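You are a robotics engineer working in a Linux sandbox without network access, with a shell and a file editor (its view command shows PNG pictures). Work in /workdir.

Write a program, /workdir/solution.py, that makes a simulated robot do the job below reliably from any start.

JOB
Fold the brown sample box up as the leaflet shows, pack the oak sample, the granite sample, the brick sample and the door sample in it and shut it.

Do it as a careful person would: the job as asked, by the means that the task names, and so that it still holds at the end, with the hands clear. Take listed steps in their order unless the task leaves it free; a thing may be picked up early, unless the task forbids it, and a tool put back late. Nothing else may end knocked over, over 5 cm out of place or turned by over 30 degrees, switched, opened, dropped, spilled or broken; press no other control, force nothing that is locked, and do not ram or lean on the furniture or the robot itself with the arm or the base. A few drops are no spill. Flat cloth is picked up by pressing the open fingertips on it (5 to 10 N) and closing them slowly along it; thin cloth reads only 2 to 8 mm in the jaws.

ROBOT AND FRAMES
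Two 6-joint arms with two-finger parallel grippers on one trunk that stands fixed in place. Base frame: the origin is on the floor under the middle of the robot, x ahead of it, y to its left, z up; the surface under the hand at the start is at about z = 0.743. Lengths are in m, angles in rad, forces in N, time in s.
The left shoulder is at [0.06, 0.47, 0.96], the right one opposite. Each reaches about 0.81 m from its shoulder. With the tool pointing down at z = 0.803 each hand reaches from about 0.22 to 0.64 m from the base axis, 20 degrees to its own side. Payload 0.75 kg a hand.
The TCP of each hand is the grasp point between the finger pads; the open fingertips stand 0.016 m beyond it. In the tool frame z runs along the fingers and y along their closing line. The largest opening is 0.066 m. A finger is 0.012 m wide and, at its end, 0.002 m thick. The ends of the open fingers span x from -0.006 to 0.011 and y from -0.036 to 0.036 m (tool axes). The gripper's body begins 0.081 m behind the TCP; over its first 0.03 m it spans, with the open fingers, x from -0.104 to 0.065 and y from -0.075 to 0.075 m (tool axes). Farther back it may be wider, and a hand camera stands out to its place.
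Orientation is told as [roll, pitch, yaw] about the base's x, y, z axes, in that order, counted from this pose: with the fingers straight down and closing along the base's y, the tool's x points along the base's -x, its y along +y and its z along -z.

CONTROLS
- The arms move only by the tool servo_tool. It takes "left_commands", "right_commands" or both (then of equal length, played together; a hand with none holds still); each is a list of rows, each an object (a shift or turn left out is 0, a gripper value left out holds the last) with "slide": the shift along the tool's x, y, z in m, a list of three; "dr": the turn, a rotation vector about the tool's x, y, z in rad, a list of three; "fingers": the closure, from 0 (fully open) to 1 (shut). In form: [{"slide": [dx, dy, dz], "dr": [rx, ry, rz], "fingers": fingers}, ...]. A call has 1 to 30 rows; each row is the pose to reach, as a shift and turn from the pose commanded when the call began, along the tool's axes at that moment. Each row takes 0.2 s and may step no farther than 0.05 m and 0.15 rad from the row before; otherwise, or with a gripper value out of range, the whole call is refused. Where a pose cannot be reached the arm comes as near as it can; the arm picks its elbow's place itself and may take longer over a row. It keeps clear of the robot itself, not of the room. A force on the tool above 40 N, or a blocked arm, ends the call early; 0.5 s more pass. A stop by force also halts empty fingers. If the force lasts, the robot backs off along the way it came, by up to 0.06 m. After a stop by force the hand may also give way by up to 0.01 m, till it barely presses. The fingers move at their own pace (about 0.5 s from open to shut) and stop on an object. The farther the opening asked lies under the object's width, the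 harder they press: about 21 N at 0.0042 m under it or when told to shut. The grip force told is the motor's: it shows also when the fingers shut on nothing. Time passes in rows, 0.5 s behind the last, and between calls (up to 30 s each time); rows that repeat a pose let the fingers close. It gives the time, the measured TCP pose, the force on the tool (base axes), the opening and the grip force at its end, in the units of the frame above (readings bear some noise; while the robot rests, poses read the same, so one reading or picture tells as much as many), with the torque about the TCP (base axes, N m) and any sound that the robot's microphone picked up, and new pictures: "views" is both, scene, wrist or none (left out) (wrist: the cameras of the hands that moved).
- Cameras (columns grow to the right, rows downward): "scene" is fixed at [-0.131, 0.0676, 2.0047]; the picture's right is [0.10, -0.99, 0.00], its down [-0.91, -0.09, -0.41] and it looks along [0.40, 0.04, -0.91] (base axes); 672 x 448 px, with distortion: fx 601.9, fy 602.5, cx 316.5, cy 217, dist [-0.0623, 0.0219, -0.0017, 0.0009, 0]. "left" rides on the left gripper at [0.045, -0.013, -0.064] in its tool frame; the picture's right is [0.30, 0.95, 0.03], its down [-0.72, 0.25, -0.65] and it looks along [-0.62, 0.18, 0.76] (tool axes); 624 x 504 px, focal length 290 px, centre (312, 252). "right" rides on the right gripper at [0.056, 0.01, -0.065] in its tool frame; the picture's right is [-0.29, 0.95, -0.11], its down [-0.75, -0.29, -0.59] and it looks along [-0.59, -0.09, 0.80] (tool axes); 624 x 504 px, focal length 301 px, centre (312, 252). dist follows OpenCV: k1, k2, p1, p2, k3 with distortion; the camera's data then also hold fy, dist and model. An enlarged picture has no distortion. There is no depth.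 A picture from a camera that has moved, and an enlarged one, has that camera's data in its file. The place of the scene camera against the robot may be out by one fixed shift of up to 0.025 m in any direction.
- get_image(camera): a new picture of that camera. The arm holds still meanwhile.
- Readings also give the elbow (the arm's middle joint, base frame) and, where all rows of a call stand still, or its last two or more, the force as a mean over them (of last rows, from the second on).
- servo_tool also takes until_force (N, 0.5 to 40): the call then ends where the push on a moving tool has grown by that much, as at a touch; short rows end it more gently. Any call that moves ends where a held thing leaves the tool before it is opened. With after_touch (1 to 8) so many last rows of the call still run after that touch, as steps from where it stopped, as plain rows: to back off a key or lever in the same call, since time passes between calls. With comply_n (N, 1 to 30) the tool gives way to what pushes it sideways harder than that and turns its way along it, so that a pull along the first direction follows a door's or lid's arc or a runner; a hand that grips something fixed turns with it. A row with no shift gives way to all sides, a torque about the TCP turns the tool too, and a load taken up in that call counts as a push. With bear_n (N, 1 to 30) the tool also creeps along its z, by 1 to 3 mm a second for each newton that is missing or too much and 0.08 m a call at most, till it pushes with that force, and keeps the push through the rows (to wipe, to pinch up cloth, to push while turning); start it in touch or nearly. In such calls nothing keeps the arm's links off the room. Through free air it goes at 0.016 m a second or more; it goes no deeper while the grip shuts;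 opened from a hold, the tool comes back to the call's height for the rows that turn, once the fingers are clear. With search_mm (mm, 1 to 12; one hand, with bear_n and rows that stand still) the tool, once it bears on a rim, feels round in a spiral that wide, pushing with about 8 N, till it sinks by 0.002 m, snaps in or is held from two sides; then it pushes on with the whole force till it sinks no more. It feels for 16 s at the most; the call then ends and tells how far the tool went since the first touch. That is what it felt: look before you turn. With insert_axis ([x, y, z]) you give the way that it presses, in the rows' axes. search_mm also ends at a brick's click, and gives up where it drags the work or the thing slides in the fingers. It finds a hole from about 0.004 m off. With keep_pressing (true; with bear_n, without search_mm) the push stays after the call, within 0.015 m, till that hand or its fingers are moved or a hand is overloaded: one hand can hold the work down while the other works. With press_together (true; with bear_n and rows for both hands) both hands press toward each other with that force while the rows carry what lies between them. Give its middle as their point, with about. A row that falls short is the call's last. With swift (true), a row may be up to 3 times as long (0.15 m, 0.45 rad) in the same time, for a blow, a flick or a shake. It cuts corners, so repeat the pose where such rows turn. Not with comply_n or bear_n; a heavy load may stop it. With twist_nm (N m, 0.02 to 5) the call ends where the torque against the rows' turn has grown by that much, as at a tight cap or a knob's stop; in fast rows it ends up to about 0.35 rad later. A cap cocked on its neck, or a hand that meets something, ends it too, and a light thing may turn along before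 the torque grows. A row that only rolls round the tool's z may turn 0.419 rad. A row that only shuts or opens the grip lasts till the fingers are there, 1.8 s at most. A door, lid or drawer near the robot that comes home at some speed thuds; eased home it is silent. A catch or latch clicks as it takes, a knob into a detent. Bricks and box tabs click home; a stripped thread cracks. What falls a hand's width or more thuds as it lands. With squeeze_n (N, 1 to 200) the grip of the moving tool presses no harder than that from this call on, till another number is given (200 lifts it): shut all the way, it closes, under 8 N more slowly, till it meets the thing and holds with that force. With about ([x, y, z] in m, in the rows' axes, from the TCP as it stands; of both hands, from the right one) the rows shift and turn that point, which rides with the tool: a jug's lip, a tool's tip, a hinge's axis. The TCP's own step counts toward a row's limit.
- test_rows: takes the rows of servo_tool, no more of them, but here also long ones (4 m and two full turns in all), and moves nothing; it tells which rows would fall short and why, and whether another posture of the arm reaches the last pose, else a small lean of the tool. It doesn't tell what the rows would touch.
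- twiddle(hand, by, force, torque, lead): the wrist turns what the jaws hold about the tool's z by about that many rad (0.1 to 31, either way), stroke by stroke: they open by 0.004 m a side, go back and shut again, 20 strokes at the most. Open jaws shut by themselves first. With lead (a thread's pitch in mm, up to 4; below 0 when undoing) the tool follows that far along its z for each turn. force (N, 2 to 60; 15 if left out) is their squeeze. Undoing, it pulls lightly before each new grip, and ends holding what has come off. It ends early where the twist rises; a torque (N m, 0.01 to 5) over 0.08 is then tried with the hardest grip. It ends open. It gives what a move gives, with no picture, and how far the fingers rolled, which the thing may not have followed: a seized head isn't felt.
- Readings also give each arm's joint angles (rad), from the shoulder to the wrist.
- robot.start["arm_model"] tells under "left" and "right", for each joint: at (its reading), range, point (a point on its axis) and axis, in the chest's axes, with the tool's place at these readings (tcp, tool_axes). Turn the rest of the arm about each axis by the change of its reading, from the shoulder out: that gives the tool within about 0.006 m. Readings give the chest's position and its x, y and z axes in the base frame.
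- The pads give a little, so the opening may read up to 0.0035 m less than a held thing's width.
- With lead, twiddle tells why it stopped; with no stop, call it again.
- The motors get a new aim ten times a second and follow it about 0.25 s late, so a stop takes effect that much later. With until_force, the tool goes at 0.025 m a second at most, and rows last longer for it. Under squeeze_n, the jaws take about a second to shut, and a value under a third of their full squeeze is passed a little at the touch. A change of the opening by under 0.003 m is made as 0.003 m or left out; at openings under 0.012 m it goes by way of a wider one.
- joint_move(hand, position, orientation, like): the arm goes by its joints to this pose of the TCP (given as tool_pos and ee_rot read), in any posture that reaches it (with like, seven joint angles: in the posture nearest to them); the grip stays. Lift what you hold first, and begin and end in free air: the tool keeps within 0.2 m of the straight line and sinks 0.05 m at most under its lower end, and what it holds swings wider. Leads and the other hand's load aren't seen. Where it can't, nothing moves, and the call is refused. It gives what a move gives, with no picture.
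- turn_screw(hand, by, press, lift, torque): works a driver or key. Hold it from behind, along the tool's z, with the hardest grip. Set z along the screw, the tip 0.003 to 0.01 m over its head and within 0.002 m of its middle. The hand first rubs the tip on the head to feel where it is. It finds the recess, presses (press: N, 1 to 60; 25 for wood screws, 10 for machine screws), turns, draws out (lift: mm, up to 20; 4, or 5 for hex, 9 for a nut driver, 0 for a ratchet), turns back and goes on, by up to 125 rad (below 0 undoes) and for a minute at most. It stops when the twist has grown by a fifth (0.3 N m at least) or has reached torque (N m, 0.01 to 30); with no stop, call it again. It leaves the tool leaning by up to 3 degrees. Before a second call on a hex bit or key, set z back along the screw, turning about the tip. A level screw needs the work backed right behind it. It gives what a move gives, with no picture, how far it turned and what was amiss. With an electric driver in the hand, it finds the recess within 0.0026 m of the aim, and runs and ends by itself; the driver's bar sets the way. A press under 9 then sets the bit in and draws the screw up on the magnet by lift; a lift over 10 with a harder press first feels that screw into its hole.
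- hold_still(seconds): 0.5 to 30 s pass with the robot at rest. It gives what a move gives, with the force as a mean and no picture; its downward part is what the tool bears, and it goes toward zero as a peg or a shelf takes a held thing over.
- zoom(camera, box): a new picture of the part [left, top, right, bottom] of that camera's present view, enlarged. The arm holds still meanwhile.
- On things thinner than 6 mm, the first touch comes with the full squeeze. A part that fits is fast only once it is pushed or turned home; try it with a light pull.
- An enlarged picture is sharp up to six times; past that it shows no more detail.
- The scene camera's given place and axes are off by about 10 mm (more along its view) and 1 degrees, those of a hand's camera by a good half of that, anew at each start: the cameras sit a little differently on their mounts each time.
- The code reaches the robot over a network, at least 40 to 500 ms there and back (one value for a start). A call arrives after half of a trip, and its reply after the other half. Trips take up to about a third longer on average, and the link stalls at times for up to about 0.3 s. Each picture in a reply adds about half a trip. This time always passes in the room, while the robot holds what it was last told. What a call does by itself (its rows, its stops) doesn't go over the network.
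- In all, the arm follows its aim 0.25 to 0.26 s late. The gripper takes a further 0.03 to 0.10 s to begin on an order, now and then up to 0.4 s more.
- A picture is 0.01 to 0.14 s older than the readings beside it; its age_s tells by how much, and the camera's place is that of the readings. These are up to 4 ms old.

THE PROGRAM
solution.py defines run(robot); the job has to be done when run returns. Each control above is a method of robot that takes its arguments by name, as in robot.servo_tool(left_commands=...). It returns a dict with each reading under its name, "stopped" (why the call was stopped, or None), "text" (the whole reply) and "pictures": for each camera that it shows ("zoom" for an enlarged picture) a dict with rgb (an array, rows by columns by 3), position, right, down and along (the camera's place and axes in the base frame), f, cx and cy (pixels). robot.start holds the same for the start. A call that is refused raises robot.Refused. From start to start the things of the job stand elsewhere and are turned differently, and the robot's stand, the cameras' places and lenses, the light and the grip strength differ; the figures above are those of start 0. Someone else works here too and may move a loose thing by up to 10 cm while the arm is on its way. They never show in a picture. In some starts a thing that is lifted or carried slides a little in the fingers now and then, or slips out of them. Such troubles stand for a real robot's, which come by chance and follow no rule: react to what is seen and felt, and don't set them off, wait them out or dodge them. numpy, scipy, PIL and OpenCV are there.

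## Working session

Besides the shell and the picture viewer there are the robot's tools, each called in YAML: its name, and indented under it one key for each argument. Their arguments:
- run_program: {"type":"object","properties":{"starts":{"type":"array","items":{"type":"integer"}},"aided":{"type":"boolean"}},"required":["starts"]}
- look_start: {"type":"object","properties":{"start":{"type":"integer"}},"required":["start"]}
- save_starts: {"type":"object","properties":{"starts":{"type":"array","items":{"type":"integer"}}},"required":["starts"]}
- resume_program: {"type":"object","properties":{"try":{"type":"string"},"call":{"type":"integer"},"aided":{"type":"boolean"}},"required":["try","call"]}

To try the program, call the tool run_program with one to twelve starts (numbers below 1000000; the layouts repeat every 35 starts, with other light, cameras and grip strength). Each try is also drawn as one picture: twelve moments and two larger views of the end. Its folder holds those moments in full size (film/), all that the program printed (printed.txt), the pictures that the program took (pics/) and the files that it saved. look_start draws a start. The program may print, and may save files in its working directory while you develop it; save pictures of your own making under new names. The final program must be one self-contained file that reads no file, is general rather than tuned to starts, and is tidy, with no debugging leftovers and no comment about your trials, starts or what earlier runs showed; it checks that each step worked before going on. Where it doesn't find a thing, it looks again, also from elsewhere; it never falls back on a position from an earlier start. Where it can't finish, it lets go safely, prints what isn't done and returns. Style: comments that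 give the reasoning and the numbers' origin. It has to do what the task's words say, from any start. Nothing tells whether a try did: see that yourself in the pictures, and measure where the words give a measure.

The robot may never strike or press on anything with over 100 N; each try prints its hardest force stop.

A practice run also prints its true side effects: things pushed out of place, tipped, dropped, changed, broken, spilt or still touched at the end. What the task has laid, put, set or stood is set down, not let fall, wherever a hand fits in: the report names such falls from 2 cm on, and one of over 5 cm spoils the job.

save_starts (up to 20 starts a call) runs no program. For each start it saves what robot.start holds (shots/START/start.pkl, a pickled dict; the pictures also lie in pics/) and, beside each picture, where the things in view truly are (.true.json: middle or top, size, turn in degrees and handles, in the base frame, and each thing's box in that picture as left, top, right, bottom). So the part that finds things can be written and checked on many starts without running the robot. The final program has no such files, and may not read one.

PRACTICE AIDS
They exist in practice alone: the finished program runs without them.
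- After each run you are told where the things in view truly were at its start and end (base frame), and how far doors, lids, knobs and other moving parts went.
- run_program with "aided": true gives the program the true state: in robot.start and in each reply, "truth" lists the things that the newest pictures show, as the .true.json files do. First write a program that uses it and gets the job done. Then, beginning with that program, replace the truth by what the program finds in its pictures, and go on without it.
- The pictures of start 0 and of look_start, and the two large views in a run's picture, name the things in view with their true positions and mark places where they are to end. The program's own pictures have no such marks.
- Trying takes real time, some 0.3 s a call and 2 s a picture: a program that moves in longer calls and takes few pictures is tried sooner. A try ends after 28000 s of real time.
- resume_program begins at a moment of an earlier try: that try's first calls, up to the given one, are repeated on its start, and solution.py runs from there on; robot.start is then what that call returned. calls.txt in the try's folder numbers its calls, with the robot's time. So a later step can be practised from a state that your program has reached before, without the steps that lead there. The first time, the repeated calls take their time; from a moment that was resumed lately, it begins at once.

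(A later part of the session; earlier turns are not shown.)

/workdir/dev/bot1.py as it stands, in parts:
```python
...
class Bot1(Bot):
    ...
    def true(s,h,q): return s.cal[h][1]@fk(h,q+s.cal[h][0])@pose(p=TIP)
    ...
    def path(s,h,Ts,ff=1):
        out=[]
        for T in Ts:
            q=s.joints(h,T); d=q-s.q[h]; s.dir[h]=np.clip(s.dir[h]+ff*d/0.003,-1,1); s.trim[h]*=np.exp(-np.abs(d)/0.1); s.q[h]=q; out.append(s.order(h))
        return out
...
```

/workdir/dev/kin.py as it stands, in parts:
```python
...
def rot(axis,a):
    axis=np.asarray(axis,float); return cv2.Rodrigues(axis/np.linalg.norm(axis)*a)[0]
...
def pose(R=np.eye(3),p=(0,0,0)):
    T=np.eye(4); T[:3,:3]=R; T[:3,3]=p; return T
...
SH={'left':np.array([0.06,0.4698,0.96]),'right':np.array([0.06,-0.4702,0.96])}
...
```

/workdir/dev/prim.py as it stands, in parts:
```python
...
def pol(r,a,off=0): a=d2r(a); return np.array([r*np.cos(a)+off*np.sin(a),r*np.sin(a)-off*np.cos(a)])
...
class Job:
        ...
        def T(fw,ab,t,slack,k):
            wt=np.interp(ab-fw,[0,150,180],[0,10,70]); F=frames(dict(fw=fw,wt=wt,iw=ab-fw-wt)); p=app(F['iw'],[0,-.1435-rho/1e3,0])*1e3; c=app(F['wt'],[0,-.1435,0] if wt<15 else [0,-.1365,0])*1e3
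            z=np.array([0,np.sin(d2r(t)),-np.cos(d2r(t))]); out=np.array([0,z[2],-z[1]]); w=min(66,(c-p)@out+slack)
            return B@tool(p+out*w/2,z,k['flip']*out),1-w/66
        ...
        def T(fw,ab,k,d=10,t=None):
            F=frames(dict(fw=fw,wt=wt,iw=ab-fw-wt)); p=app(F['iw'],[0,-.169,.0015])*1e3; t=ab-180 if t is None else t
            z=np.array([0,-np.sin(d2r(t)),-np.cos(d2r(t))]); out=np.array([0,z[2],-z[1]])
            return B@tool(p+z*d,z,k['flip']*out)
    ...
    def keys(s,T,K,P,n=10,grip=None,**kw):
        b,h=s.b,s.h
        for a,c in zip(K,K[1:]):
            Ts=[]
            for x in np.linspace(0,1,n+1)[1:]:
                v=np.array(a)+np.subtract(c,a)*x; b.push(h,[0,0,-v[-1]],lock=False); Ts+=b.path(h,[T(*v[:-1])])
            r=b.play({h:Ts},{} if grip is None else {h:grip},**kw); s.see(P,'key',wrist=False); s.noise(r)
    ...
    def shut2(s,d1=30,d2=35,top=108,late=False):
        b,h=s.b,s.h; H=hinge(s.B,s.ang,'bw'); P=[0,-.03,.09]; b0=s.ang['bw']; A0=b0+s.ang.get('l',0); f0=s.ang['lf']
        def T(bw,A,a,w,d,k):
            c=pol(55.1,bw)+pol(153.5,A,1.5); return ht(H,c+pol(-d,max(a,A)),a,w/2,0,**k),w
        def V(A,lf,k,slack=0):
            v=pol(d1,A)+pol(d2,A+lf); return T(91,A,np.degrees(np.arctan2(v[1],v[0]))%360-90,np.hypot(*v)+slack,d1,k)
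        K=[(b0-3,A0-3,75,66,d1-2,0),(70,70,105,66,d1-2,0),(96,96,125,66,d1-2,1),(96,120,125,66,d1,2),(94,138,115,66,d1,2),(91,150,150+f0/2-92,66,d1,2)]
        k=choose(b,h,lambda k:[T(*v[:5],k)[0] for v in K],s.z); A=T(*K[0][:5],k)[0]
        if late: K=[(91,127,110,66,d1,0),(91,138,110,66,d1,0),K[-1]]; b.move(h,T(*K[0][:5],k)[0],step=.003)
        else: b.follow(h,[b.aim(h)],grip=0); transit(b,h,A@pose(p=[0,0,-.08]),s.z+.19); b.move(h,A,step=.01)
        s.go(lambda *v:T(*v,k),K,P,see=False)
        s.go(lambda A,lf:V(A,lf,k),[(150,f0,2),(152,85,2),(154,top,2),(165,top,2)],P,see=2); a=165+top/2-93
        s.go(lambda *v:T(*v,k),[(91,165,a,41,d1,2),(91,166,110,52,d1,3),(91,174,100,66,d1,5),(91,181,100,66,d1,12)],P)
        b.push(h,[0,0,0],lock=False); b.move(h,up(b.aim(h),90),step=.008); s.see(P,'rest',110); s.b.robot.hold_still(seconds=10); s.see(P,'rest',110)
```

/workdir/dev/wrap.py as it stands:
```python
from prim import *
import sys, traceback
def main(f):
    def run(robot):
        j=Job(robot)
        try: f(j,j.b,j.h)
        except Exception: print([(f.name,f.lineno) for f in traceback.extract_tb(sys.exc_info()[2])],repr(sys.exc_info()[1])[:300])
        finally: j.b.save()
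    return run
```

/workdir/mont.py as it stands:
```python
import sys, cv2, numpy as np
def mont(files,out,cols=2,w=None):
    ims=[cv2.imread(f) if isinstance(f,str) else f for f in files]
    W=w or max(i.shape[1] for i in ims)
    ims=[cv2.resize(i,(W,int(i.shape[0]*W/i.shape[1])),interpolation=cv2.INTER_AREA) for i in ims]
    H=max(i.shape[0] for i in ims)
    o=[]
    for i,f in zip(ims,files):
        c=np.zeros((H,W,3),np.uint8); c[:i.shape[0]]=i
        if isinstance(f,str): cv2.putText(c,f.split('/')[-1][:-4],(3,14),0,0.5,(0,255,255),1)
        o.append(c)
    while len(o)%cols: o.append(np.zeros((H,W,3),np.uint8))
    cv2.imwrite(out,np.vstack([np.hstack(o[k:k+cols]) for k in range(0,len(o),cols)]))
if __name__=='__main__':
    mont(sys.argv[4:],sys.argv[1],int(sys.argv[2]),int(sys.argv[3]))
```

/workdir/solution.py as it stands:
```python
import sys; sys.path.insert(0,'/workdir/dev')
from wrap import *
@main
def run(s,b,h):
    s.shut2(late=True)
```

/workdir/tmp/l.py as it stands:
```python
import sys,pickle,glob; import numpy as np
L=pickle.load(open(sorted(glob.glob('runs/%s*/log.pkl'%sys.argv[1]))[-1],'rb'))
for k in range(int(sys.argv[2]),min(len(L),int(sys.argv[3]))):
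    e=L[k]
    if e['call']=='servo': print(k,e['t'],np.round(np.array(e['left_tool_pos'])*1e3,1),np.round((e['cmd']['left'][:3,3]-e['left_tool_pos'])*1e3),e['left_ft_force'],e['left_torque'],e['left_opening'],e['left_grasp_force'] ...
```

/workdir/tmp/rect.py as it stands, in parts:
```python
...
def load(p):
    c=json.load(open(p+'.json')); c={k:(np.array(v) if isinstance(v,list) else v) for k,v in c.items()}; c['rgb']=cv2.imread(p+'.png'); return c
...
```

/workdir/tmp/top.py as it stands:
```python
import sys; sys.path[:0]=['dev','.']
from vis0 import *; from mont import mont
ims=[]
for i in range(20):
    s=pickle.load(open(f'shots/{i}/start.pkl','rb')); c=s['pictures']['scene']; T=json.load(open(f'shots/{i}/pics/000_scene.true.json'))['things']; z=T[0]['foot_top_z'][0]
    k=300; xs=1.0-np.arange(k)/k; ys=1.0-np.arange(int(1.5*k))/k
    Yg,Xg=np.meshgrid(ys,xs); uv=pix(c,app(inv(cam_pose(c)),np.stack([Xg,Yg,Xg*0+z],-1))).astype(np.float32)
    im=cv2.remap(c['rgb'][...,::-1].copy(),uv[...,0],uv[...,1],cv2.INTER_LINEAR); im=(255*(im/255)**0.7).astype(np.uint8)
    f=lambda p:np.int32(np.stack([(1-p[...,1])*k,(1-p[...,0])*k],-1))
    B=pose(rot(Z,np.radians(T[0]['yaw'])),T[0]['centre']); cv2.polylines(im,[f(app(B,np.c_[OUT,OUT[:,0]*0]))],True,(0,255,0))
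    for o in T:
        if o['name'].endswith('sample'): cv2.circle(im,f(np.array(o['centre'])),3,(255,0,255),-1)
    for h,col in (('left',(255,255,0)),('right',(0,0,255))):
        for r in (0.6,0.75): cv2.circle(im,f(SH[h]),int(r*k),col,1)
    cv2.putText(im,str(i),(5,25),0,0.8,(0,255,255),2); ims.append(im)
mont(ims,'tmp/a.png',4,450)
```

resume_program:
  try: "053_start11"
  call: 608
  aided: true

```text
start 11: the program crashed; ended at 993 s after 3 calls; force stops 0; side effects: sample box lid is still touched; picture: runs/056_start11/film.png
truly, at the start (base frame, m): brown sample box middle [0.407, 0.134, 0.733], turned 0.0 degrees; oak sample middle [0.626, -0.083, 0.742], turned 39.0 degrees; brown sample box inside top [0.407, 0.135, 0.734], turned 0.0 degrees; granite sample middle [0.425, -0.229, 0.742], turned -29.0 degrees; brick sample middle [0.386, -0.139, 0.741], turned -52.0 degrees; door sample middle [0.524, -0.229, 0.74], turned -112.0 degrees; brown sample box back wall middle [0.406, 0.243, 0.733], turned to -0.0 degrees (shut 90.0, open 0.0); brown sample box left side middle [0.282, 0.133, 0.733], turned to 0.0 degrees (shut 90.0, open 0.0); brown sample box left back ear middle [0.282, 0.241, 0.733], turned to 0.0 degrees (shut 90.0, open 0.0); brown sample box front wall middle [0.407, 0.024, 0.733], turned to -0.0 degrees (shut 90.0, open 0.0); brown sample box right side middle [0.531, 0.134, 0.733], turned to 0.0 degrees (shut 90.0, open 0.0); brown sample box right back ear middle [0.53, 0.241, 0.733], turned to 0.0 degrees (shut 90.0, open 0.0); brown sample box wall top middle [0.407, -0.007, 0.733], turned to -0.0 degrees (shut 90.0, open 0.0); brown sample box left front ear middle [0.283, 0.026, 0.733],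 turned to -0.0 degrees (shut 90.0, open 0.0); brown sample box lid middle [0.406, 0.347, 0.733], turned to 0.0 degrees (shut 90.0, open 0.0); brown sample box right front ear middle [0.531, 0.026, 0.733], turned to -0.0 degrees (shut 90.0, open 0.0)
truly, at the end (base frame, m): brown sample box lid flap middle [0.413, 0.188, 0.907], turned to 61.7 degrees (shut 90.0, open 0.0); brown sample box lid middle [0.413, 0.256, 0.849], turned to 36.5 degrees (shut 90.0, open 0.0); brown sample box left lid wing middle [0.323, 0.238, 0.839], turned to 95.8 degrees (shut 90.0, open 0.0); brown sample box right lid wing middle [0.503, 0.237, 0.839], turned to 95.8 degrees (shut 90.0, open 0.0); brown sample box left side middle [0.317, 0.221, 0.76], turned to 91.1 degrees (shut 90.0, open 0.0); brown sample box right side middle [0.51, 0.22, 0.76], turned to 89.4 degrees (shut 90.0, open 0.0); brown sample box back wall middle [0.413, 0.302, 0.76], turned to 90.0 degrees (shut 90.0, open 0.0); leaflet middle [0.785, 0.219, 0.864], turned -104.0 degrees; air scrubber switch middle [0.44, -0.43, 0.603], turned to -0.0 degrees (shut 0.0, open 50.0)
truly, parts that move: brown sample box back wall turns from 90 (shut) to 0 (open) degrees: -0 at the start, -0 to 90.5 on the way, 90 at the end; brown sample box left side turns from 90 (shut) to 0 (open) degrees: 0 at the start, 0 to 91.1 on the way, 91.1 at the end; brown sample box left back ear turns from 90 (shut) to 0 (open) degrees: 0 at the start, 0 to 0 on the way, 0 at the end; brown sample box front wall turns from 90 (shut) to 0 (open) degrees: -0 at the start, -0 to -0 on the way, -0 at the end; brown sample box right side turns from 90 (shut) to 0 (open) degrees: 0 at the start, 0 to 89.4 on the way, 89.4 at the end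; brown sample box right back ear turns from 90 (shut) to 0 (open) degrees: 0 at the start, 0 to 0 on the way, 0 at the end; brown sample box wall top turns from 90 (shut) to 0 (open) degrees: -0 at the start, -0 to -0 on the way, -0 at the end; brown sample box left front ear turns from 90 (shut) to 0 (open) degrees: -0 at the start, -0 to -0 on the way, -0 at the end
3 start 0 yNone tNone bw=90 l=36 lf=62 llw=96 ls=91 rlw=96 rs=89 F1,1,-3 o66.1 g0
Traceback (most recent call last):
  File "/workdir/dev/wrap.py", line 5, in run
    j=Job(robot)
  File "/workdir/dev/prim.py", line 38, in __init__
    s.see([0,0,0],'start',130)
    ~~~~~^^^^^^^^^^^^^^^^^^^^^
  File "/workdir/dev/prim.py", line 42, in see
    T={''.join(w[0] for w in o['name'].split()[3:]):o for o in r['truth'] if 'now' in o}; B=tbox(r,s.z); num=den=0
                                                                                            ~~~~^^^^^^^
  File "/workdir/dev/bot1.py", line 81, in tbox
    B=truth_box(r); B[2,3]=z; return B
  File "/workdir/dev/bot0.py", line 50, in truth_box
    T={o['name']:o for o in r['truth']}; b=T['brown sample box']; c=np.array(b['centre']); a=np.radians(b['yaw'])
                                           ~^^^^^^^^^^^^^^^^^^^^
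KeyError: 'brown sample box'
```

```bash
cd /workdir && python3 - <<'EOF'
s=open('dev/bot0.py').read()
s=s.replace("T={o['name']:o for o in r['truth']}; b=T['brown sample box'];","""T={o['name']:o for o in r['truth']}
    if 'brown sample box' not in T:
        o=T['brown sample box back wall']; R=rot(Z,np.arctan2(o['axis'][1],o['axis'][0])); return pose(R,o['pivot']-R@[0,.0815,.002])
    b=T['brown sample box'];""")
open('dev/bot0.py','w').write(s)
EOF
```

```text
(no output)
```

resume_program:
  try: "053_start11"
  call: 608
  aided: true

```text
start 11: the program ran to its end; ended at 1033 s after 27 calls; force stops 0; side effects: sample box flap is still touched; picture: runs/057_start11/film.png
truly, at the start (base frame, m): brown sample box middle [0.407, 0.134, 0.733], turned 0.0 degrees; oak sample middle [0.626, -0.083, 0.742], turned 39.0 degrees; brown sample box inside top [0.407, 0.135, 0.734], turned 0.0 degrees; granite sample middle [0.425, -0.229, 0.742], turned -29.0 degrees; brick sample middle [0.386, -0.139, 0.741], turned -52.0 degrees; door sample middle [0.524, -0.229, 0.74], turned -112.0 degrees; brown sample box back wall middle [0.406, 0.243, 0.733], turned to -0.0 degrees (shut 90.0, open 0.0); brown sample box left side middle [0.282, 0.133, 0.733], turned to 0.0 degrees (shut 90.0, open 0.0); brown sample box left back ear middle [0.282, 0.241, 0.733], turned to 0.0 degrees (shut 90.0, open 0.0); brown sample box front wall middle [0.407, 0.024, 0.733], turned to -0.0 degrees (shut 90.0, open 0.0); brown sample box right side middle [0.531, 0.134, 0.733], turned to 0.0 degrees (shut 90.0, open 0.0); brown sample box right back ear middle [0.53, 0.241, 0.733], turned to 0.0 degrees (shut 90.0, open 0.0); brown sample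 box wall top middle [0.407, -0.007, 0.733], turned to -0.0 degrees (shut 90.0, open 0.0); brown sample box left front ear middle [0.283, 0.026, 0.733], turned to -0.0 degrees (shut 90.0, open 0.0); brown sample box lid middle [0.406, 0.347, 0.733], turned to 0.0 degrees (shut 90.0, open 0.0); brown sample box right front ear middle [0.531, 0.026, 0.733], turned to -0.0 degrees (shut 90.0, open 0.0)
truly, at the end (base frame, m): brown sample box middle [0.411, 0.239, 0.733], turned 0.0 degrees; oak sample middle [0.371, 0.212, 0.745], turned 0.0 degrees; brown sample box inside top [0.411, 0.24, 0.734], turned 0.0 degrees; granite sample middle [0.449, 0.272, 0.745], turned 1.0 degrees; brick sample middle [0.37, 0.275, 0.744], turned 179.0 degrees; door sample middle [0.451, 0.214, 0.743], turned -180.0 degrees; brown sample box lid flap middle [0.41, 0.174, 0.876], turned to -16.5 degrees (shut 90.0, open 0.0); brown sample box wall top middle [0.41, 0.16, 0.788], turned to 78.4 degrees (shut 90.0, open 0.0); brown sample box inner wall middle [0.41, 0.164, 0.762], turned to 100.7 degrees (shut 90.0, open 0.0); brown sample box front wall middle [0.41, 0.157, 0.76], turned to 89.6 degrees (shut 90.0, open 0.0); brown sample box lid middle [0.411, 0.258, 0.824], turned to 67.2 degrees (shut 90.0, open 0.0); brown sample box right lid wing middle [0.501, 0.244, 0.807], turned to 94.1 degrees (shut 90.0, open 0.0); brown sample box left lid wing middle [0.321, 0.245, 0.807], turned to 95.7 degrees (shut 90.0, open 0.0); brown sample box right side middle [0.507, 0.238, 0.76], turned to 89.7 degrees (shut 90.0, open 0.0); brown sample box left side middle [0.315, 0.239, 0.76], turned to 91.1 degrees (shut 90.0, open 0.0); brown sample box back wall middle [0.411, 0.323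, 0.76], turned to 84.6 degrees (shut 90.0, open 0.0)
truly, parts that move: brown sample box back wall turns from 90 (shut) to 0 (open) degrees: -0 at the start, -0 to 90.6 on the way, 84.6 at the end; brown sample box left side turns from 90 (shut) to 0 (open) degrees: 0 at the start, 0 to 91.1 on the way, 91.1 at the end; brown sample box left back ear turns from 90 (shut) to 0 (open) degrees: 0 at the start, 0 to 0 on the way, 0 at the end; brown sample box front wall turns from 90 (shut) to 0 (open) degrees: -0 at the start, -0 to 89.6 on the way, 89.6 at the end; brown sample box right side turns from 90 (shut) to 0 (open) degrees: 0 at the start, 0 to 89.7 on the way, 89.7 at the end; brown sample box right back ear turns from 90 (shut) to 0 (open) degrees: 0 at the start, 0 to 0 on the way, 0 at the end; brown sample box wall top turns from 90 (shut) to 0 (open) degrees: -0 at the start, -0 to 78.4 on the way, 78.4 at the end; brown sample box left front ear turns from 90 (shut) to 0 (open) degrees: -0 at the start, -0 to 89.6 on the way, 89.6 at the end
3 start 0 yNone tNone bw=90 l=36 lf=61 llw=96 ls=91 rlw=96 rs=89 F1,1,-2 o66.1 g0
6 (91, 150, 88.69999999999999, 66, 30, 2) 0 yNone tNone l=44 lf=54 F-7,7,37 o67.0 g2
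9 (152, 85, 2) 0 yNone tNone bw=84 l=64 lf=59 F1,0,10 o63.2 g30
12 (154, 108, 2) 416 216 733 y0.0 t0 fw=90 iw=101 lf=78 wt=78 F2,-3,10 o56.3 g29
15 (165, 108, 2) 0 yNone tNone bw=86 l=73 F-2,3,9 o56.3 g29
17 (91, 166, 110, 52, 30, 3) 0 yNone tNone l=82 lf=20 rlw=94 F5,-7,-0 o52.5 g1
19 (91, 174, 100, 66, 30, 5) 0 yNone tNone bw=90 l=86 lf=37 F4,-3,1 o65.0 g0
21 (91, 181, 100, 66, 30, 12) 0 yNone tNone bw=88 l=95 lf=-66 lfe=90 rfe=90 F2,0,14 o65.5 g2
24 rest 411 239 733 y0.0 t0 bw=85 l=67 lf=-17 F1,0,-3 o64.7 g0
26 rest 411 239 733 y0.0 t0 F1,0,-3 o64.7 g0
```

```bash
cd /workdir && python3 tmp/l.py 057 0 30; python3 tmp/l.py 051 32 43; python3 mont.py tmp/a.png 4 450 $(ls runs/057*/pics/*.png | tail -15 | head -8)
```

```text
4 994.5 [409.5 190.8 887.6] [ 2. -4.  7.] [-3.4, 4.1, 0.1] [-0.11, -0.04, -0.02] 0.0661 0.0
5 999.2 [417.5 175.5 892. ] [ -3. -15. -10.] [-6.8, 7.3, 36.9] [5.49, 2.01, 0.28] 0.067 2.5
7 1002.5 [413.2 162.2 859.1] [-2. -2. -2.] [1.0, 0.0, 9.8] [0.98, -0.02, -0.1] 0.0632 30.5
10 1006.1 [411.2 165.6 846.3] [-1. -4. -1.] [1.6, -2.7, 9.5] [1.06, 0.11, -0.08] 0.0563 29.3
13 1009.2 [410.7 156.4 818. ] [-1. -2. -2.] [-1.9, 3.0, 8.9] [0.86, -0.01, -0.27] 0.0563 28.8
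16 1012.9 [406.5 149.1 821.6] [ 6. -1. 15.] [5.0, -6.6, -0.4] [0.24, 0.06, 0.01] 0.0525 0.7
18 1016.0 [408.6 142.2 808.1] [ 4. -2. 15.] [3.5, -3.1, 1.1] [0.19, 0.08, 0.01] 0.065 0.4
20 1018.8 [408.6 144.2 793.5] [-2.  0. -8.] [2.2, 0.2, 14.5] [0.67, 0.16, 0.02] 0.0655 2.1
22 1022.0 [410.7 140.6 885.8] [ 5. -3. 23.] [0.7, 0.4, -3.4] [-0.07, -0.07, 0.0] 0.0647 0.1
33 978.2 [399.4 205.6 889.6] [ 0. -7.  6.] [-4.4, 5.9, 0.1] [-0.1, -0.11, -0.05] 0.0661 0.0
35 981.0 [404.8 173.4 864.5] [ -4. -12.   0.] [-5.7, 8.5, 7.9] [0.22, -0.05, 0.01] 0.0661 0.1
37 983.9 [405.  147.7 835.3] [ -3. -10.  -1.] [-2.9, 5.7, 8.8] [0.45, 0.05, 0.03] 0.0661 0.1
39 986.7 [410.  144.7 833.1] [ -6. -12.  -5.] [-1.8, 4.1, 20.2] [0.96, 0.21, 0.09] 0.0661 0.2
41 988.5 [410.6 144.6 834.5] [-11. -15. -49.] [-1.2, 0.0, 6.6] [-0.03, 0.02, 0.04] 0.0661 0.0
```

View /workdir/tmp/a.png

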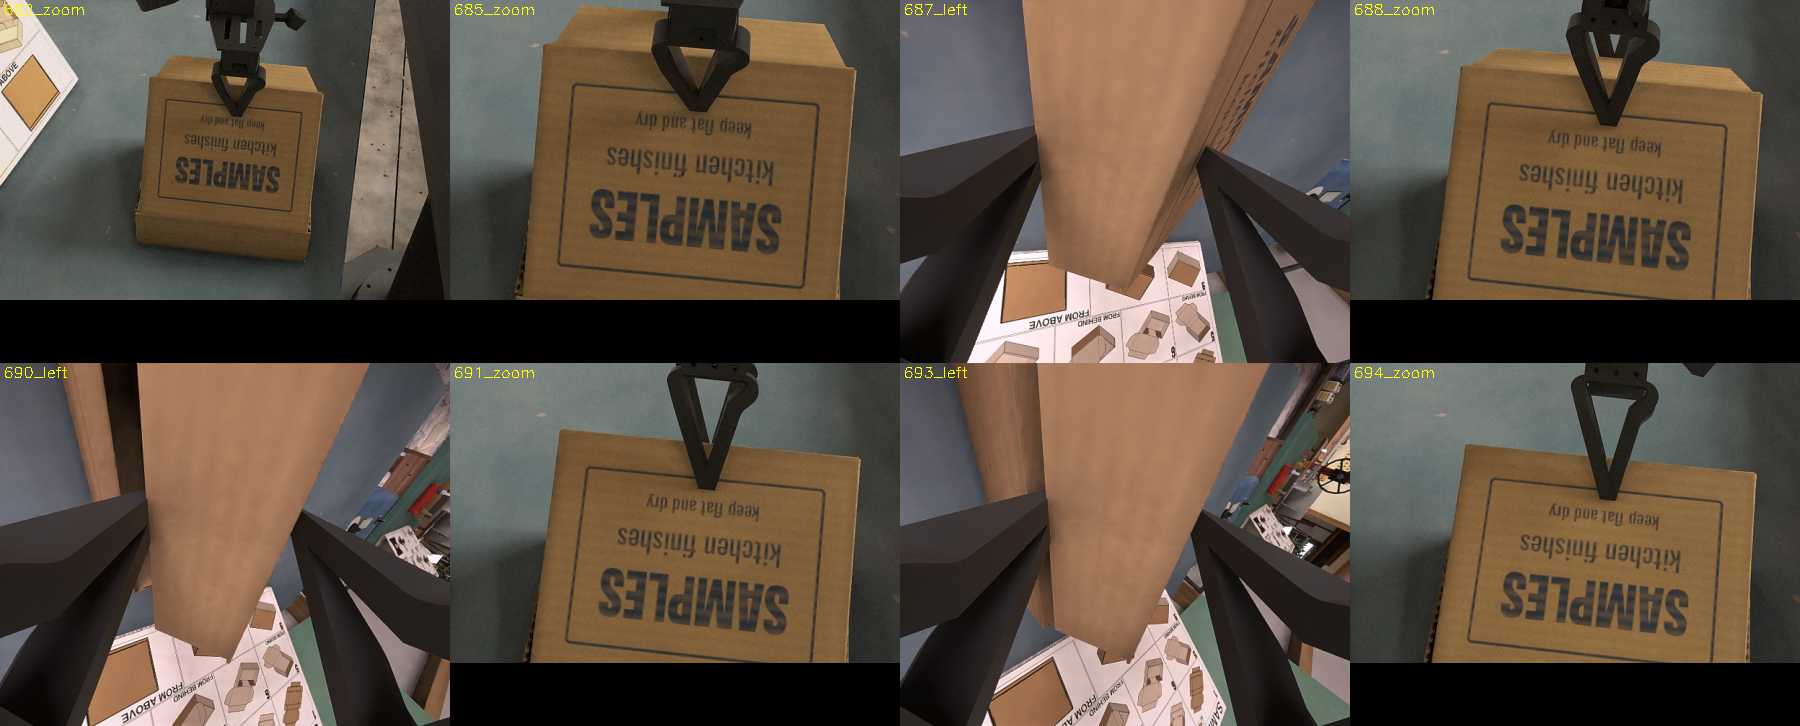

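```bash
cd /workdir && python3 - <<'EOF'
s=open('dev/prim.py').read()
s=s.replace("return T(91,A,np.degrees","return T(88,A,np.degrees").replace("P,see=2); a=165+top/2-93","P,see=1); v=pol(d1,165)+pol(d2,165+top); a=np.degrees(np.arctan2(v[1],v[0]))%360-90")
s=s.replace("[(91,165,a,41,d1,2),(91,166,110,52,d1,3),(91,174,100,66,d1,5),(91,181,100,66,d1,12)]","[(88,165,a,np.hypot(*v),d1,2),(88,167,115,44,d1,4),(88,174,100,55,d1,5),(90,181,100,60,d1,12)]")
open('dev/prim.py','w').write(s)
EOF
sed -i 's/late=True/d1=16,d2=33,late=True/' solution.py
```

```text
(no output)
```

resume_program:
  try: "053_start11"
  call: 608
  aided: true

```text
start 11: the program ran to its end; ended at 1006 s after 10 calls; force stops 0; side effects: sample box lid is still touched; sample box flap is still touched; picture: runs/058_start11/film.png
truly, at the start (base frame, m): brown sample box middle [0.407, 0.134, 0.733], turned 0.0 degrees; oak sample middle [0.626, -0.083, 0.742], turned 39.0 degrees; brown sample box inside top [0.407, 0.135, 0.734], turned 0.0 degrees; granite sample middle [0.425, -0.229, 0.742], turned -29.0 degrees; brick sample middle [0.386, -0.139, 0.741], turned -52.0 degrees; door sample middle [0.524, -0.229, 0.74], turned -112.0 degrees; brown sample box back wall middle [0.406, 0.243, 0.733], turned to -0.0 degrees (shut 90.0, open 0.0); brown sample box left side middle [0.282, 0.133, 0.733], turned to 0.0 degrees (shut 90.0, open 0.0); brown sample box left back ear middle [0.282, 0.241, 0.733], turned to 0.0 degrees (shut 90.0, open 0.0); brown sample box front wall middle [0.407, 0.024, 0.733], turned to -0.0 degrees (shut 90.0, open 0.0); brown sample box right side middle [0.531, 0.134, 0.733], turned to 0.0 degrees (shut 90.0, open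 0.0); brown sample box right back ear middle [0.53, 0.241, 0.733], turned to 0.0 degrees (shut 90.0, open 0.0); brown sample box wall top middle [0.407, -0.007, 0.733], turned to -0.0 degrees (shut 90.0, open 0.0); brown sample box left front ear middle [0.283, 0.026, 0.733], turned to -0.0 degrees (shut 90.0, open 0.0); brown sample box lid middle [0.406, 0.347, 0.733], turned to 0.0 degrees (shut 90.0, open 0.0); brown sample box right front ear middle [0.531, 0.026, 0.733], turned to -0.0 degrees (shut 90.0, open 0.0)
truly, at the end (base frame, m): brown sample box lid flap middle [0.413, 0.162, 0.826], turned to 96.2 degrees (shut 90.0, open 0.0); brown sample box lid middle [0.413, 0.239, 0.818], turned to 71.2 degrees (shut 90.0, open 0.0); brown sample box left lid wing middle [0.323, 0.228, 0.8], turned to 95.8 degrees (shut 90.0, open 0.0); brown sample box right lid wing middle [0.503, 0.227, 0.8], turned to 95.6 degrees (shut 90.0, open 0.0); brown sample box left side middle [0.317, 0.224, 0.76], turned to 91.1 degrees (shut 90.0, open 0.0); brown sample box right side middle [0.51, 0.222, 0.76], turned to 89.4 degrees (shut 90.0, open 0.0); brown sample box back wall middle [0.413, 0.307, 0.76], turned to 85.3 degrees (shut 90.0, open 0.0); leaflet middle [0.785, 0.219, 0.864], turned -104.0 degrees; air scrubber switch middle [0.44, -0.43, 0.603], turned to -0.0 degrees (shut 0.0, open 50.0)
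truly, parts that move: brown sample box back wall turns from 90 (shut) to 0 (open) degrees: -0 at the start, -0 to 90.5 on the way, 85.3 at the end; brown sample box left side turns from 90 (shut) to 0 (open) degrees: 0 at the start, 0 to 91.1 on the way, 91.1 at the end; brown sample box left back ear turns from 90 (shut) to 0 (open) degrees: 0 at the start, 0 to 0 on the way, 0 at the end; brown sample box front wall turns from 90 (shut) to 0 (open) degrees: -0 at the start, -0 to -0 on the way, -0 at the end; brown sample box right side turns from 90 (shut) to 0 (open) degrees: 0 at the start, 0 to 89.4 on the way, 89.4 at the end; brown sample box right back ear turns from 90 (shut) to 0 (open) degrees: 0 at the start, 0 to 0 on the way, 0 at the end; brown sample box wall top turns from 90 (shut) to 0 (open) degrees: -0 at the start, -0 to -0 on the way, -0 at the end; brown sample box left front ear turns from 90 (shut) to 0 (open) degrees: -0 at the start, -0 to -0 on the way, -0 at the end
3 start 413 220 733 y0.0 t0 bw=90 l=37 lf=61 llw=96 ls=91 rlw=96 rs=89 F1,0,-2 o66.1 g0
6 (91, 150, 88.69999999999999, 66, 16, 2) 0 yNone tNone l=60 F4,-4,-0 o66.1 g0
8 (152, 85, 2) 0 yNone tNone bw=86 l=67 lf=81 F-5,5,1 o37.1 g0
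10 (154, 108, 2) 0 yNone tNone l=71 lf=96 F-5,5,2 o31.6 g0
[('run', 6), ('run', 5), ('shut2', 353), ('go', 340), ('path', 36), ('joints', 27)] AssertionError(('left', array([[-1.    ,  0.    ,  0.    ,  0.413 ],
       [ 0.    ,  0.531 ,  0.8474,  0.1677],
       [ 0.    ,  0.8474, -0.531 ,  0.8261],
       [ 0.    ,  0.    ,  0.    ,  1.    ]]), array([-0.9295,  1.229 , -1.0053,  0.63  ,  2.1551, -0.8103])))
```

```bash
cd /workdir && python3 - <<'EOF'
s=open('dev/prim.py').read()
s=s.replace("if late: K=[(91,127,110,66,d1,0),(91,138,110,66,d1,0),K[-1]]","if late: K=[(91,127,110,66,16,0),(91,138,110,66,16,0),(91,150,86,66,16,2),(89,150,88,58,d1,2)]")
open('dev/prim.py','w').write(s)
EOF
sed -i 's/d1=16,d2=33/d1=32,d2=32/' solution.py
```

```text
(no output)
```

resume_program:
  try: "053_start11"
  call: 608
  aided: true

```text
start 11: the program ran to its end; ended at 1034 s after 24 calls; force stops 0; side effects: none; picture: runs/059_start11/film.png
truly, at the start (base frame, m): brown sample box middle [0.407, 0.134, 0.733], turned 0.0 degrees; oak sample middle [0.626, -0.083, 0.742], turned 39.0 degrees; brown sample box inside top [0.407, 0.135, 0.734], turned 0.0 degrees; granite sample middle [0.425, -0.229, 0.742], turned -29.0 degrees; brick sample middle [0.386, -0.139, 0.741], turned -52.0 degrees; door sample middle [0.524, -0.229, 0.74], turned -112.0 degrees; brown sample box back wall middle [0.406, 0.243, 0.733], turned to -0.0 degrees (shut 90.0, open 0.0); brown sample box left side middle [0.282, 0.133, 0.733], turned to 0.0 degrees (shut 90.0, open 0.0); brown sample box left back ear middle [0.282, 0.241, 0.733], turned to 0.0 degrees (shut 90.0, open 0.0); brown sample box front wall middle [0.407, 0.024, 0.733], turned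 to -0.0 degrees (shut 90.0, open 0.0); brown sample box right side middle [0.531, 0.134, 0.733], turned to 0.0 degrees (shut 90.0, open 0.0); brown sample box right back ear middle [0.53, 0.241, 0.733], turned to 0.0 degrees (shut 90.0, open 0.0); brown sample box wall top middle [0.407, -0.007, 0.733], turned to -0.0 degrees (shut 90.0, open 0.0); brown sample box left front ear middle [0.283, 0.026, 0.733], turned to -0.0 degrees (shut 90.0, open 0.0); brown sample box lid middle [0.406, 0.347, 0.733], turned to 0.0 degrees (shut 90.0, open 0.0); brown sample box right front ear middle [0.531, 0.026, 0.733], turned to -0.0 degrees (shut 90.0, open 0.0)
truly, at the end (base frame, m): brown sample box middle [0.413, 0.224, 0.733], turned 0.0 degrees; brown sample box wall top middle [0.412, 0.145, 0.788], turned to 78.1 degrees (shut 90.0, open 0.0); brown sample box inner wall middle [0.412, 0.149, 0.762], turned to 101.0 degrees (shut 90.0, open 0.0); brown sample box lid flap middle [0.412, 0.153, 0.76], turned to 86.1 degrees (shut 90.0, open 0.0); brown sample box front wall middle [0.412, 0.142, 0.76], turned to 89.6 degrees (shut 90.0, open 0.0); brown sample box lid middle [0.413, 0.231, 0.785], turned to 93.7 degrees (shut 90.0, open 0.0); brown sample box right front ear middle [0.479, 0.145, 0.76], turned to 89.6 degrees (shut 90.0, open 0.0); brown sample box right lid wing middle [0.503, 0.227, 0.764], turned to 94.9 degrees (shut 90.0, open 0.0); brown sample box left lid wing middle [0.323, 0.228, 0.764], turned to 95.8 degrees (shut 90.0, open 0.0); brown sample box right side middle [0.509, 0.223, 0.76], turned to 89.7 degrees (shut 90.0, open 0.0); brown sample box left side middle [0.317, 0.224, 0.76], turned to 91.1 degrees (shut 90.0, open 0.0);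 brown sample box back wall middle [0.413, 0.306, 0.76], turned to 87.8 degrees (shut 90.0, open 0.0); brown sample box right back ear middle [0.481, 0.302, 0.76], turned to 89.5 degrees (shut 90.0, open 0.0); air scrubber switch middle [0.44, -0.43, 0.603], turned to -0.0 degrees (shut 0.0, open 50.0); leaflet middle [0.785, 0.219, 0.864], turned -104.0 degrees
truly, parts that move: brown sample box back wall turns from 90 (shut) to 0 (open) degrees: -0 at the start, -0 to 90.5 on the way, 87.8 at the end; brown sample box left side turns from 90 (shut) to 0 (open) degrees: 0 at the start, 0 to 91.1 on the way, 91.1 at the end; brown sample box left back ear turns from 90 (shut) to 0 (open) degrees: 0 at the start, 0 to 0 on the way, 0 at the end; brown sample box front wall turns from 90 (shut) to 0 (open) degrees: -0 at the start, -0 to 89.6 on the way, 89.6 at the end; brown sample box right side turns from 90 (shut) to 0 (open) degrees: 0 at the start, 0 to 89.7 on the way, 89.7 at the end; brown sample box right back ear turns from 90 (shut) to 0 (open) degrees: 0 at the start, 0 to 89.5 on the way, 89.5 at the end; brown sample box wall top turns from 90 (shut) to 0 (open) degrees: -0 at the start, -0 to 78.1 on the way, 78.1 at the end; brown sample box left front ear turns from 90 (shut) to 0 (open) degrees: -0 at the start, -0 to -0 on the way, -0 at the end
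3 start 0 yNone tNone bw=90 l=36 lf=61 llw=96 ls=91 rlw=96 rs=89 F1,1,-2 o66.1 g0
6 (89, 150, 88, 58, 32, 2) 0 yNone tNone l=60 F4,-4,-0 o57.1 g0
8 (152, 85, 2) 0 yNone tNone bw=85 l=69 lf=79 F-4,4,1 o48.4 g1
10 (154, 108, 2) 0 yNone tNone l=71 lf=94 F-4,3,1 o36.0 g0
12 (165, 108, 2) 0 yNone tNone bw=87 l=80 F-5,3,2 o36.0 g0
14 (88, 167, 115, 44, 32, 4) 0 yNone tNone fw=90 l=82 F5,-5,-0 o42.3 g1
16 (88, 174, 100, 55, 32, 5) 0 yNone tNone l=89 lf=90 wt=78 F5,-4,-2 o55.7 g0
18 (90, 181, 100, 60, 32, 12) 0 yNone tNone bw=90 iw=101 l=92 lf=88 rfe=90 F-5,5,14 o59.7 g2
21 rest 413 224 733 y0.0 t0 bw=88 l=94 lf=86 rbe=90 F1,1,-2 o58.9 g0
23 rest 413 224 733 y0.0 t0 F1,1,-2 o58.9 g0
```

```bash
cd /workdir && python3 mont.py tmp/a.png 3 560 $(ls runs/059*/pics/*.png | tail -2) $(ls runs/059*/film/* | tail -1); python3 tmp/top.py && cp tmp/a.png tmp/b.png;  python3 mont.py tmp/a.png 3 560 $(ls runs/059*/pics/*.png | tail -2) $(ls runs/059*/film/* | tail -1)
```

```text
(no output)
```

View /workdir/tmp/a.png

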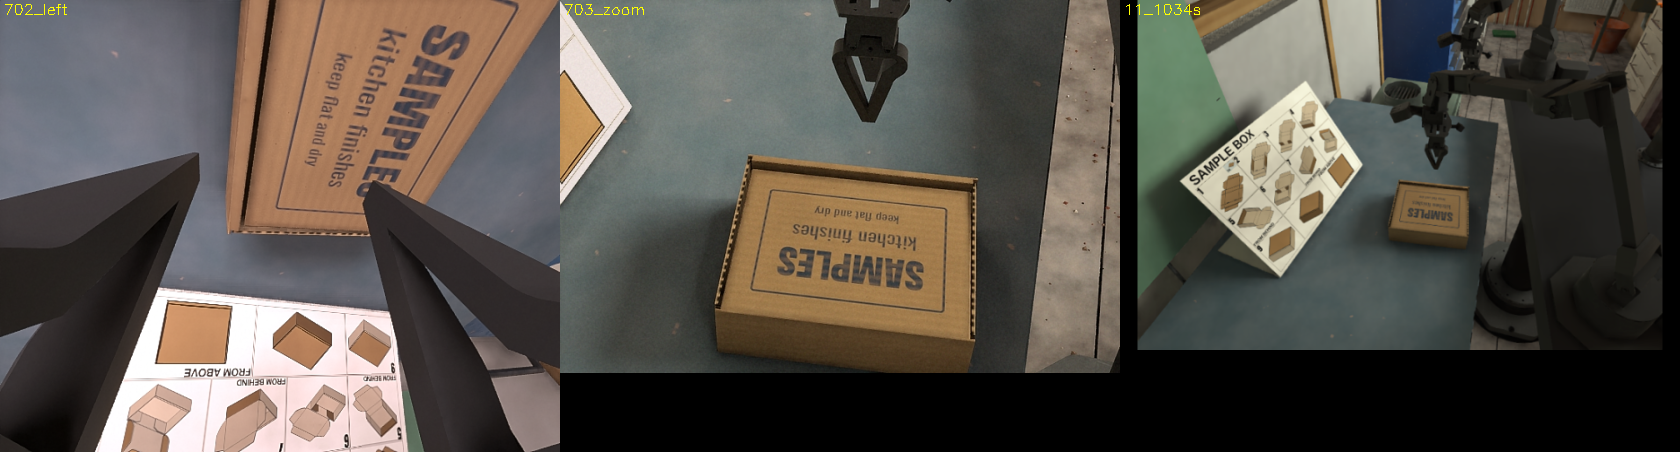

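View /workdir/tmp/b.png

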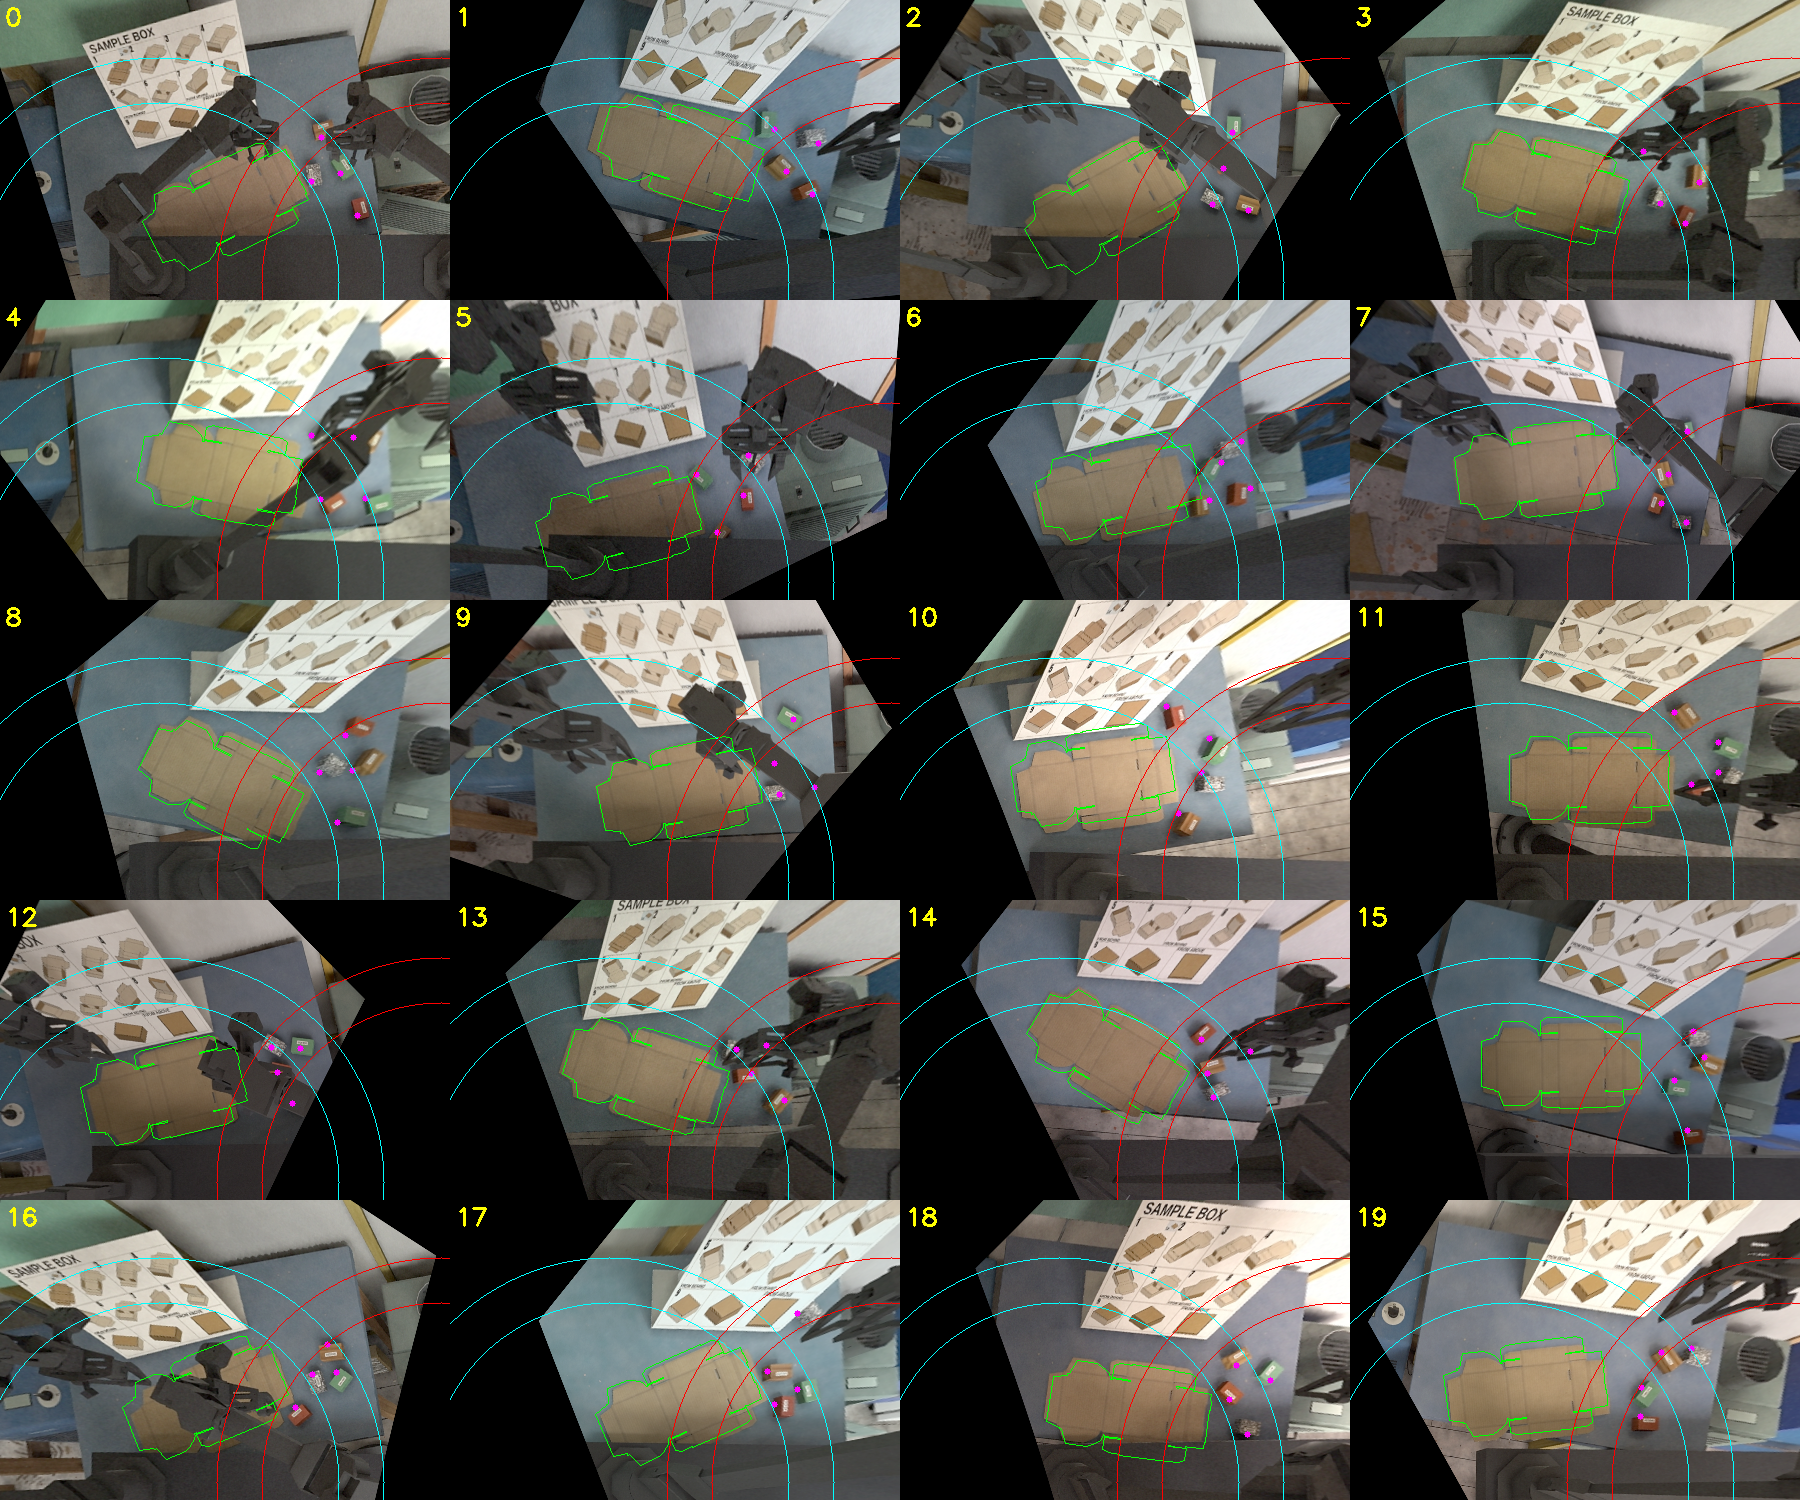

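```bash
cd /workdir && python3 - <<'EOF'
import sys; sys.path[:0]=['dev','.']
from vis0 import *
for i in range(20):
    T={}
    for c in ('left','right','scene'):
        for o in json.load(open(f'shots/{i}/pics/000_{c}.true.json'))['things']: T[o['name']]=o
    s=pickle.load(open(f'shots/{i}/start.pkl','rb'))
    b=T['brown sample box']; l=T.get('leaflet',{})
    S=[o for n,o in T.items() if n.endswith('sample')]
    print(i,b['centre'][:2],b['yaw'],'L',l.get('centre'),round(l['centre'][2]-b['foot_top_z'][0],3),l.get('size'),l.get('yaw'),'S',*['%.0f/%.0f%s'%(*[100*np.hypot(*(np.array(o['centre'])-SH[h])[:2]) for h in SH],'T' if o['tilt'] else '') for o in S],np.round(s['left_tool_pos'],2))
print(l,[n for n in T if 'box' not in n]); print({k:v for k,v in s['pictures']['left'].items() if k!='rgb'}); print(s.keys()); print(s['arm_model']['left'])
EOF
```

```text
Traceback (most recent call last):
  File "<stdin>", line 10, in <module>
KeyError: 'centre'
```

```bash
cd /workdir && python3 mont.py tmp/a.png 5 360 $(for i in 0 1 2 3 4 5 6 7 8 10 12 13 14 16 18; do echo shots/$i/pics/000_left.png; done); ls runs/00*/fits.pkl; nproc; free -g | head -2; df -h . | tail -1
```

```text
runs/004_start11/fits.pkl
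2
               total        used        free      shared  buff/cache   available
Mem:               3           0           3           0           0           3
/dev/vda        252G  2.5G   79G   4% /
```

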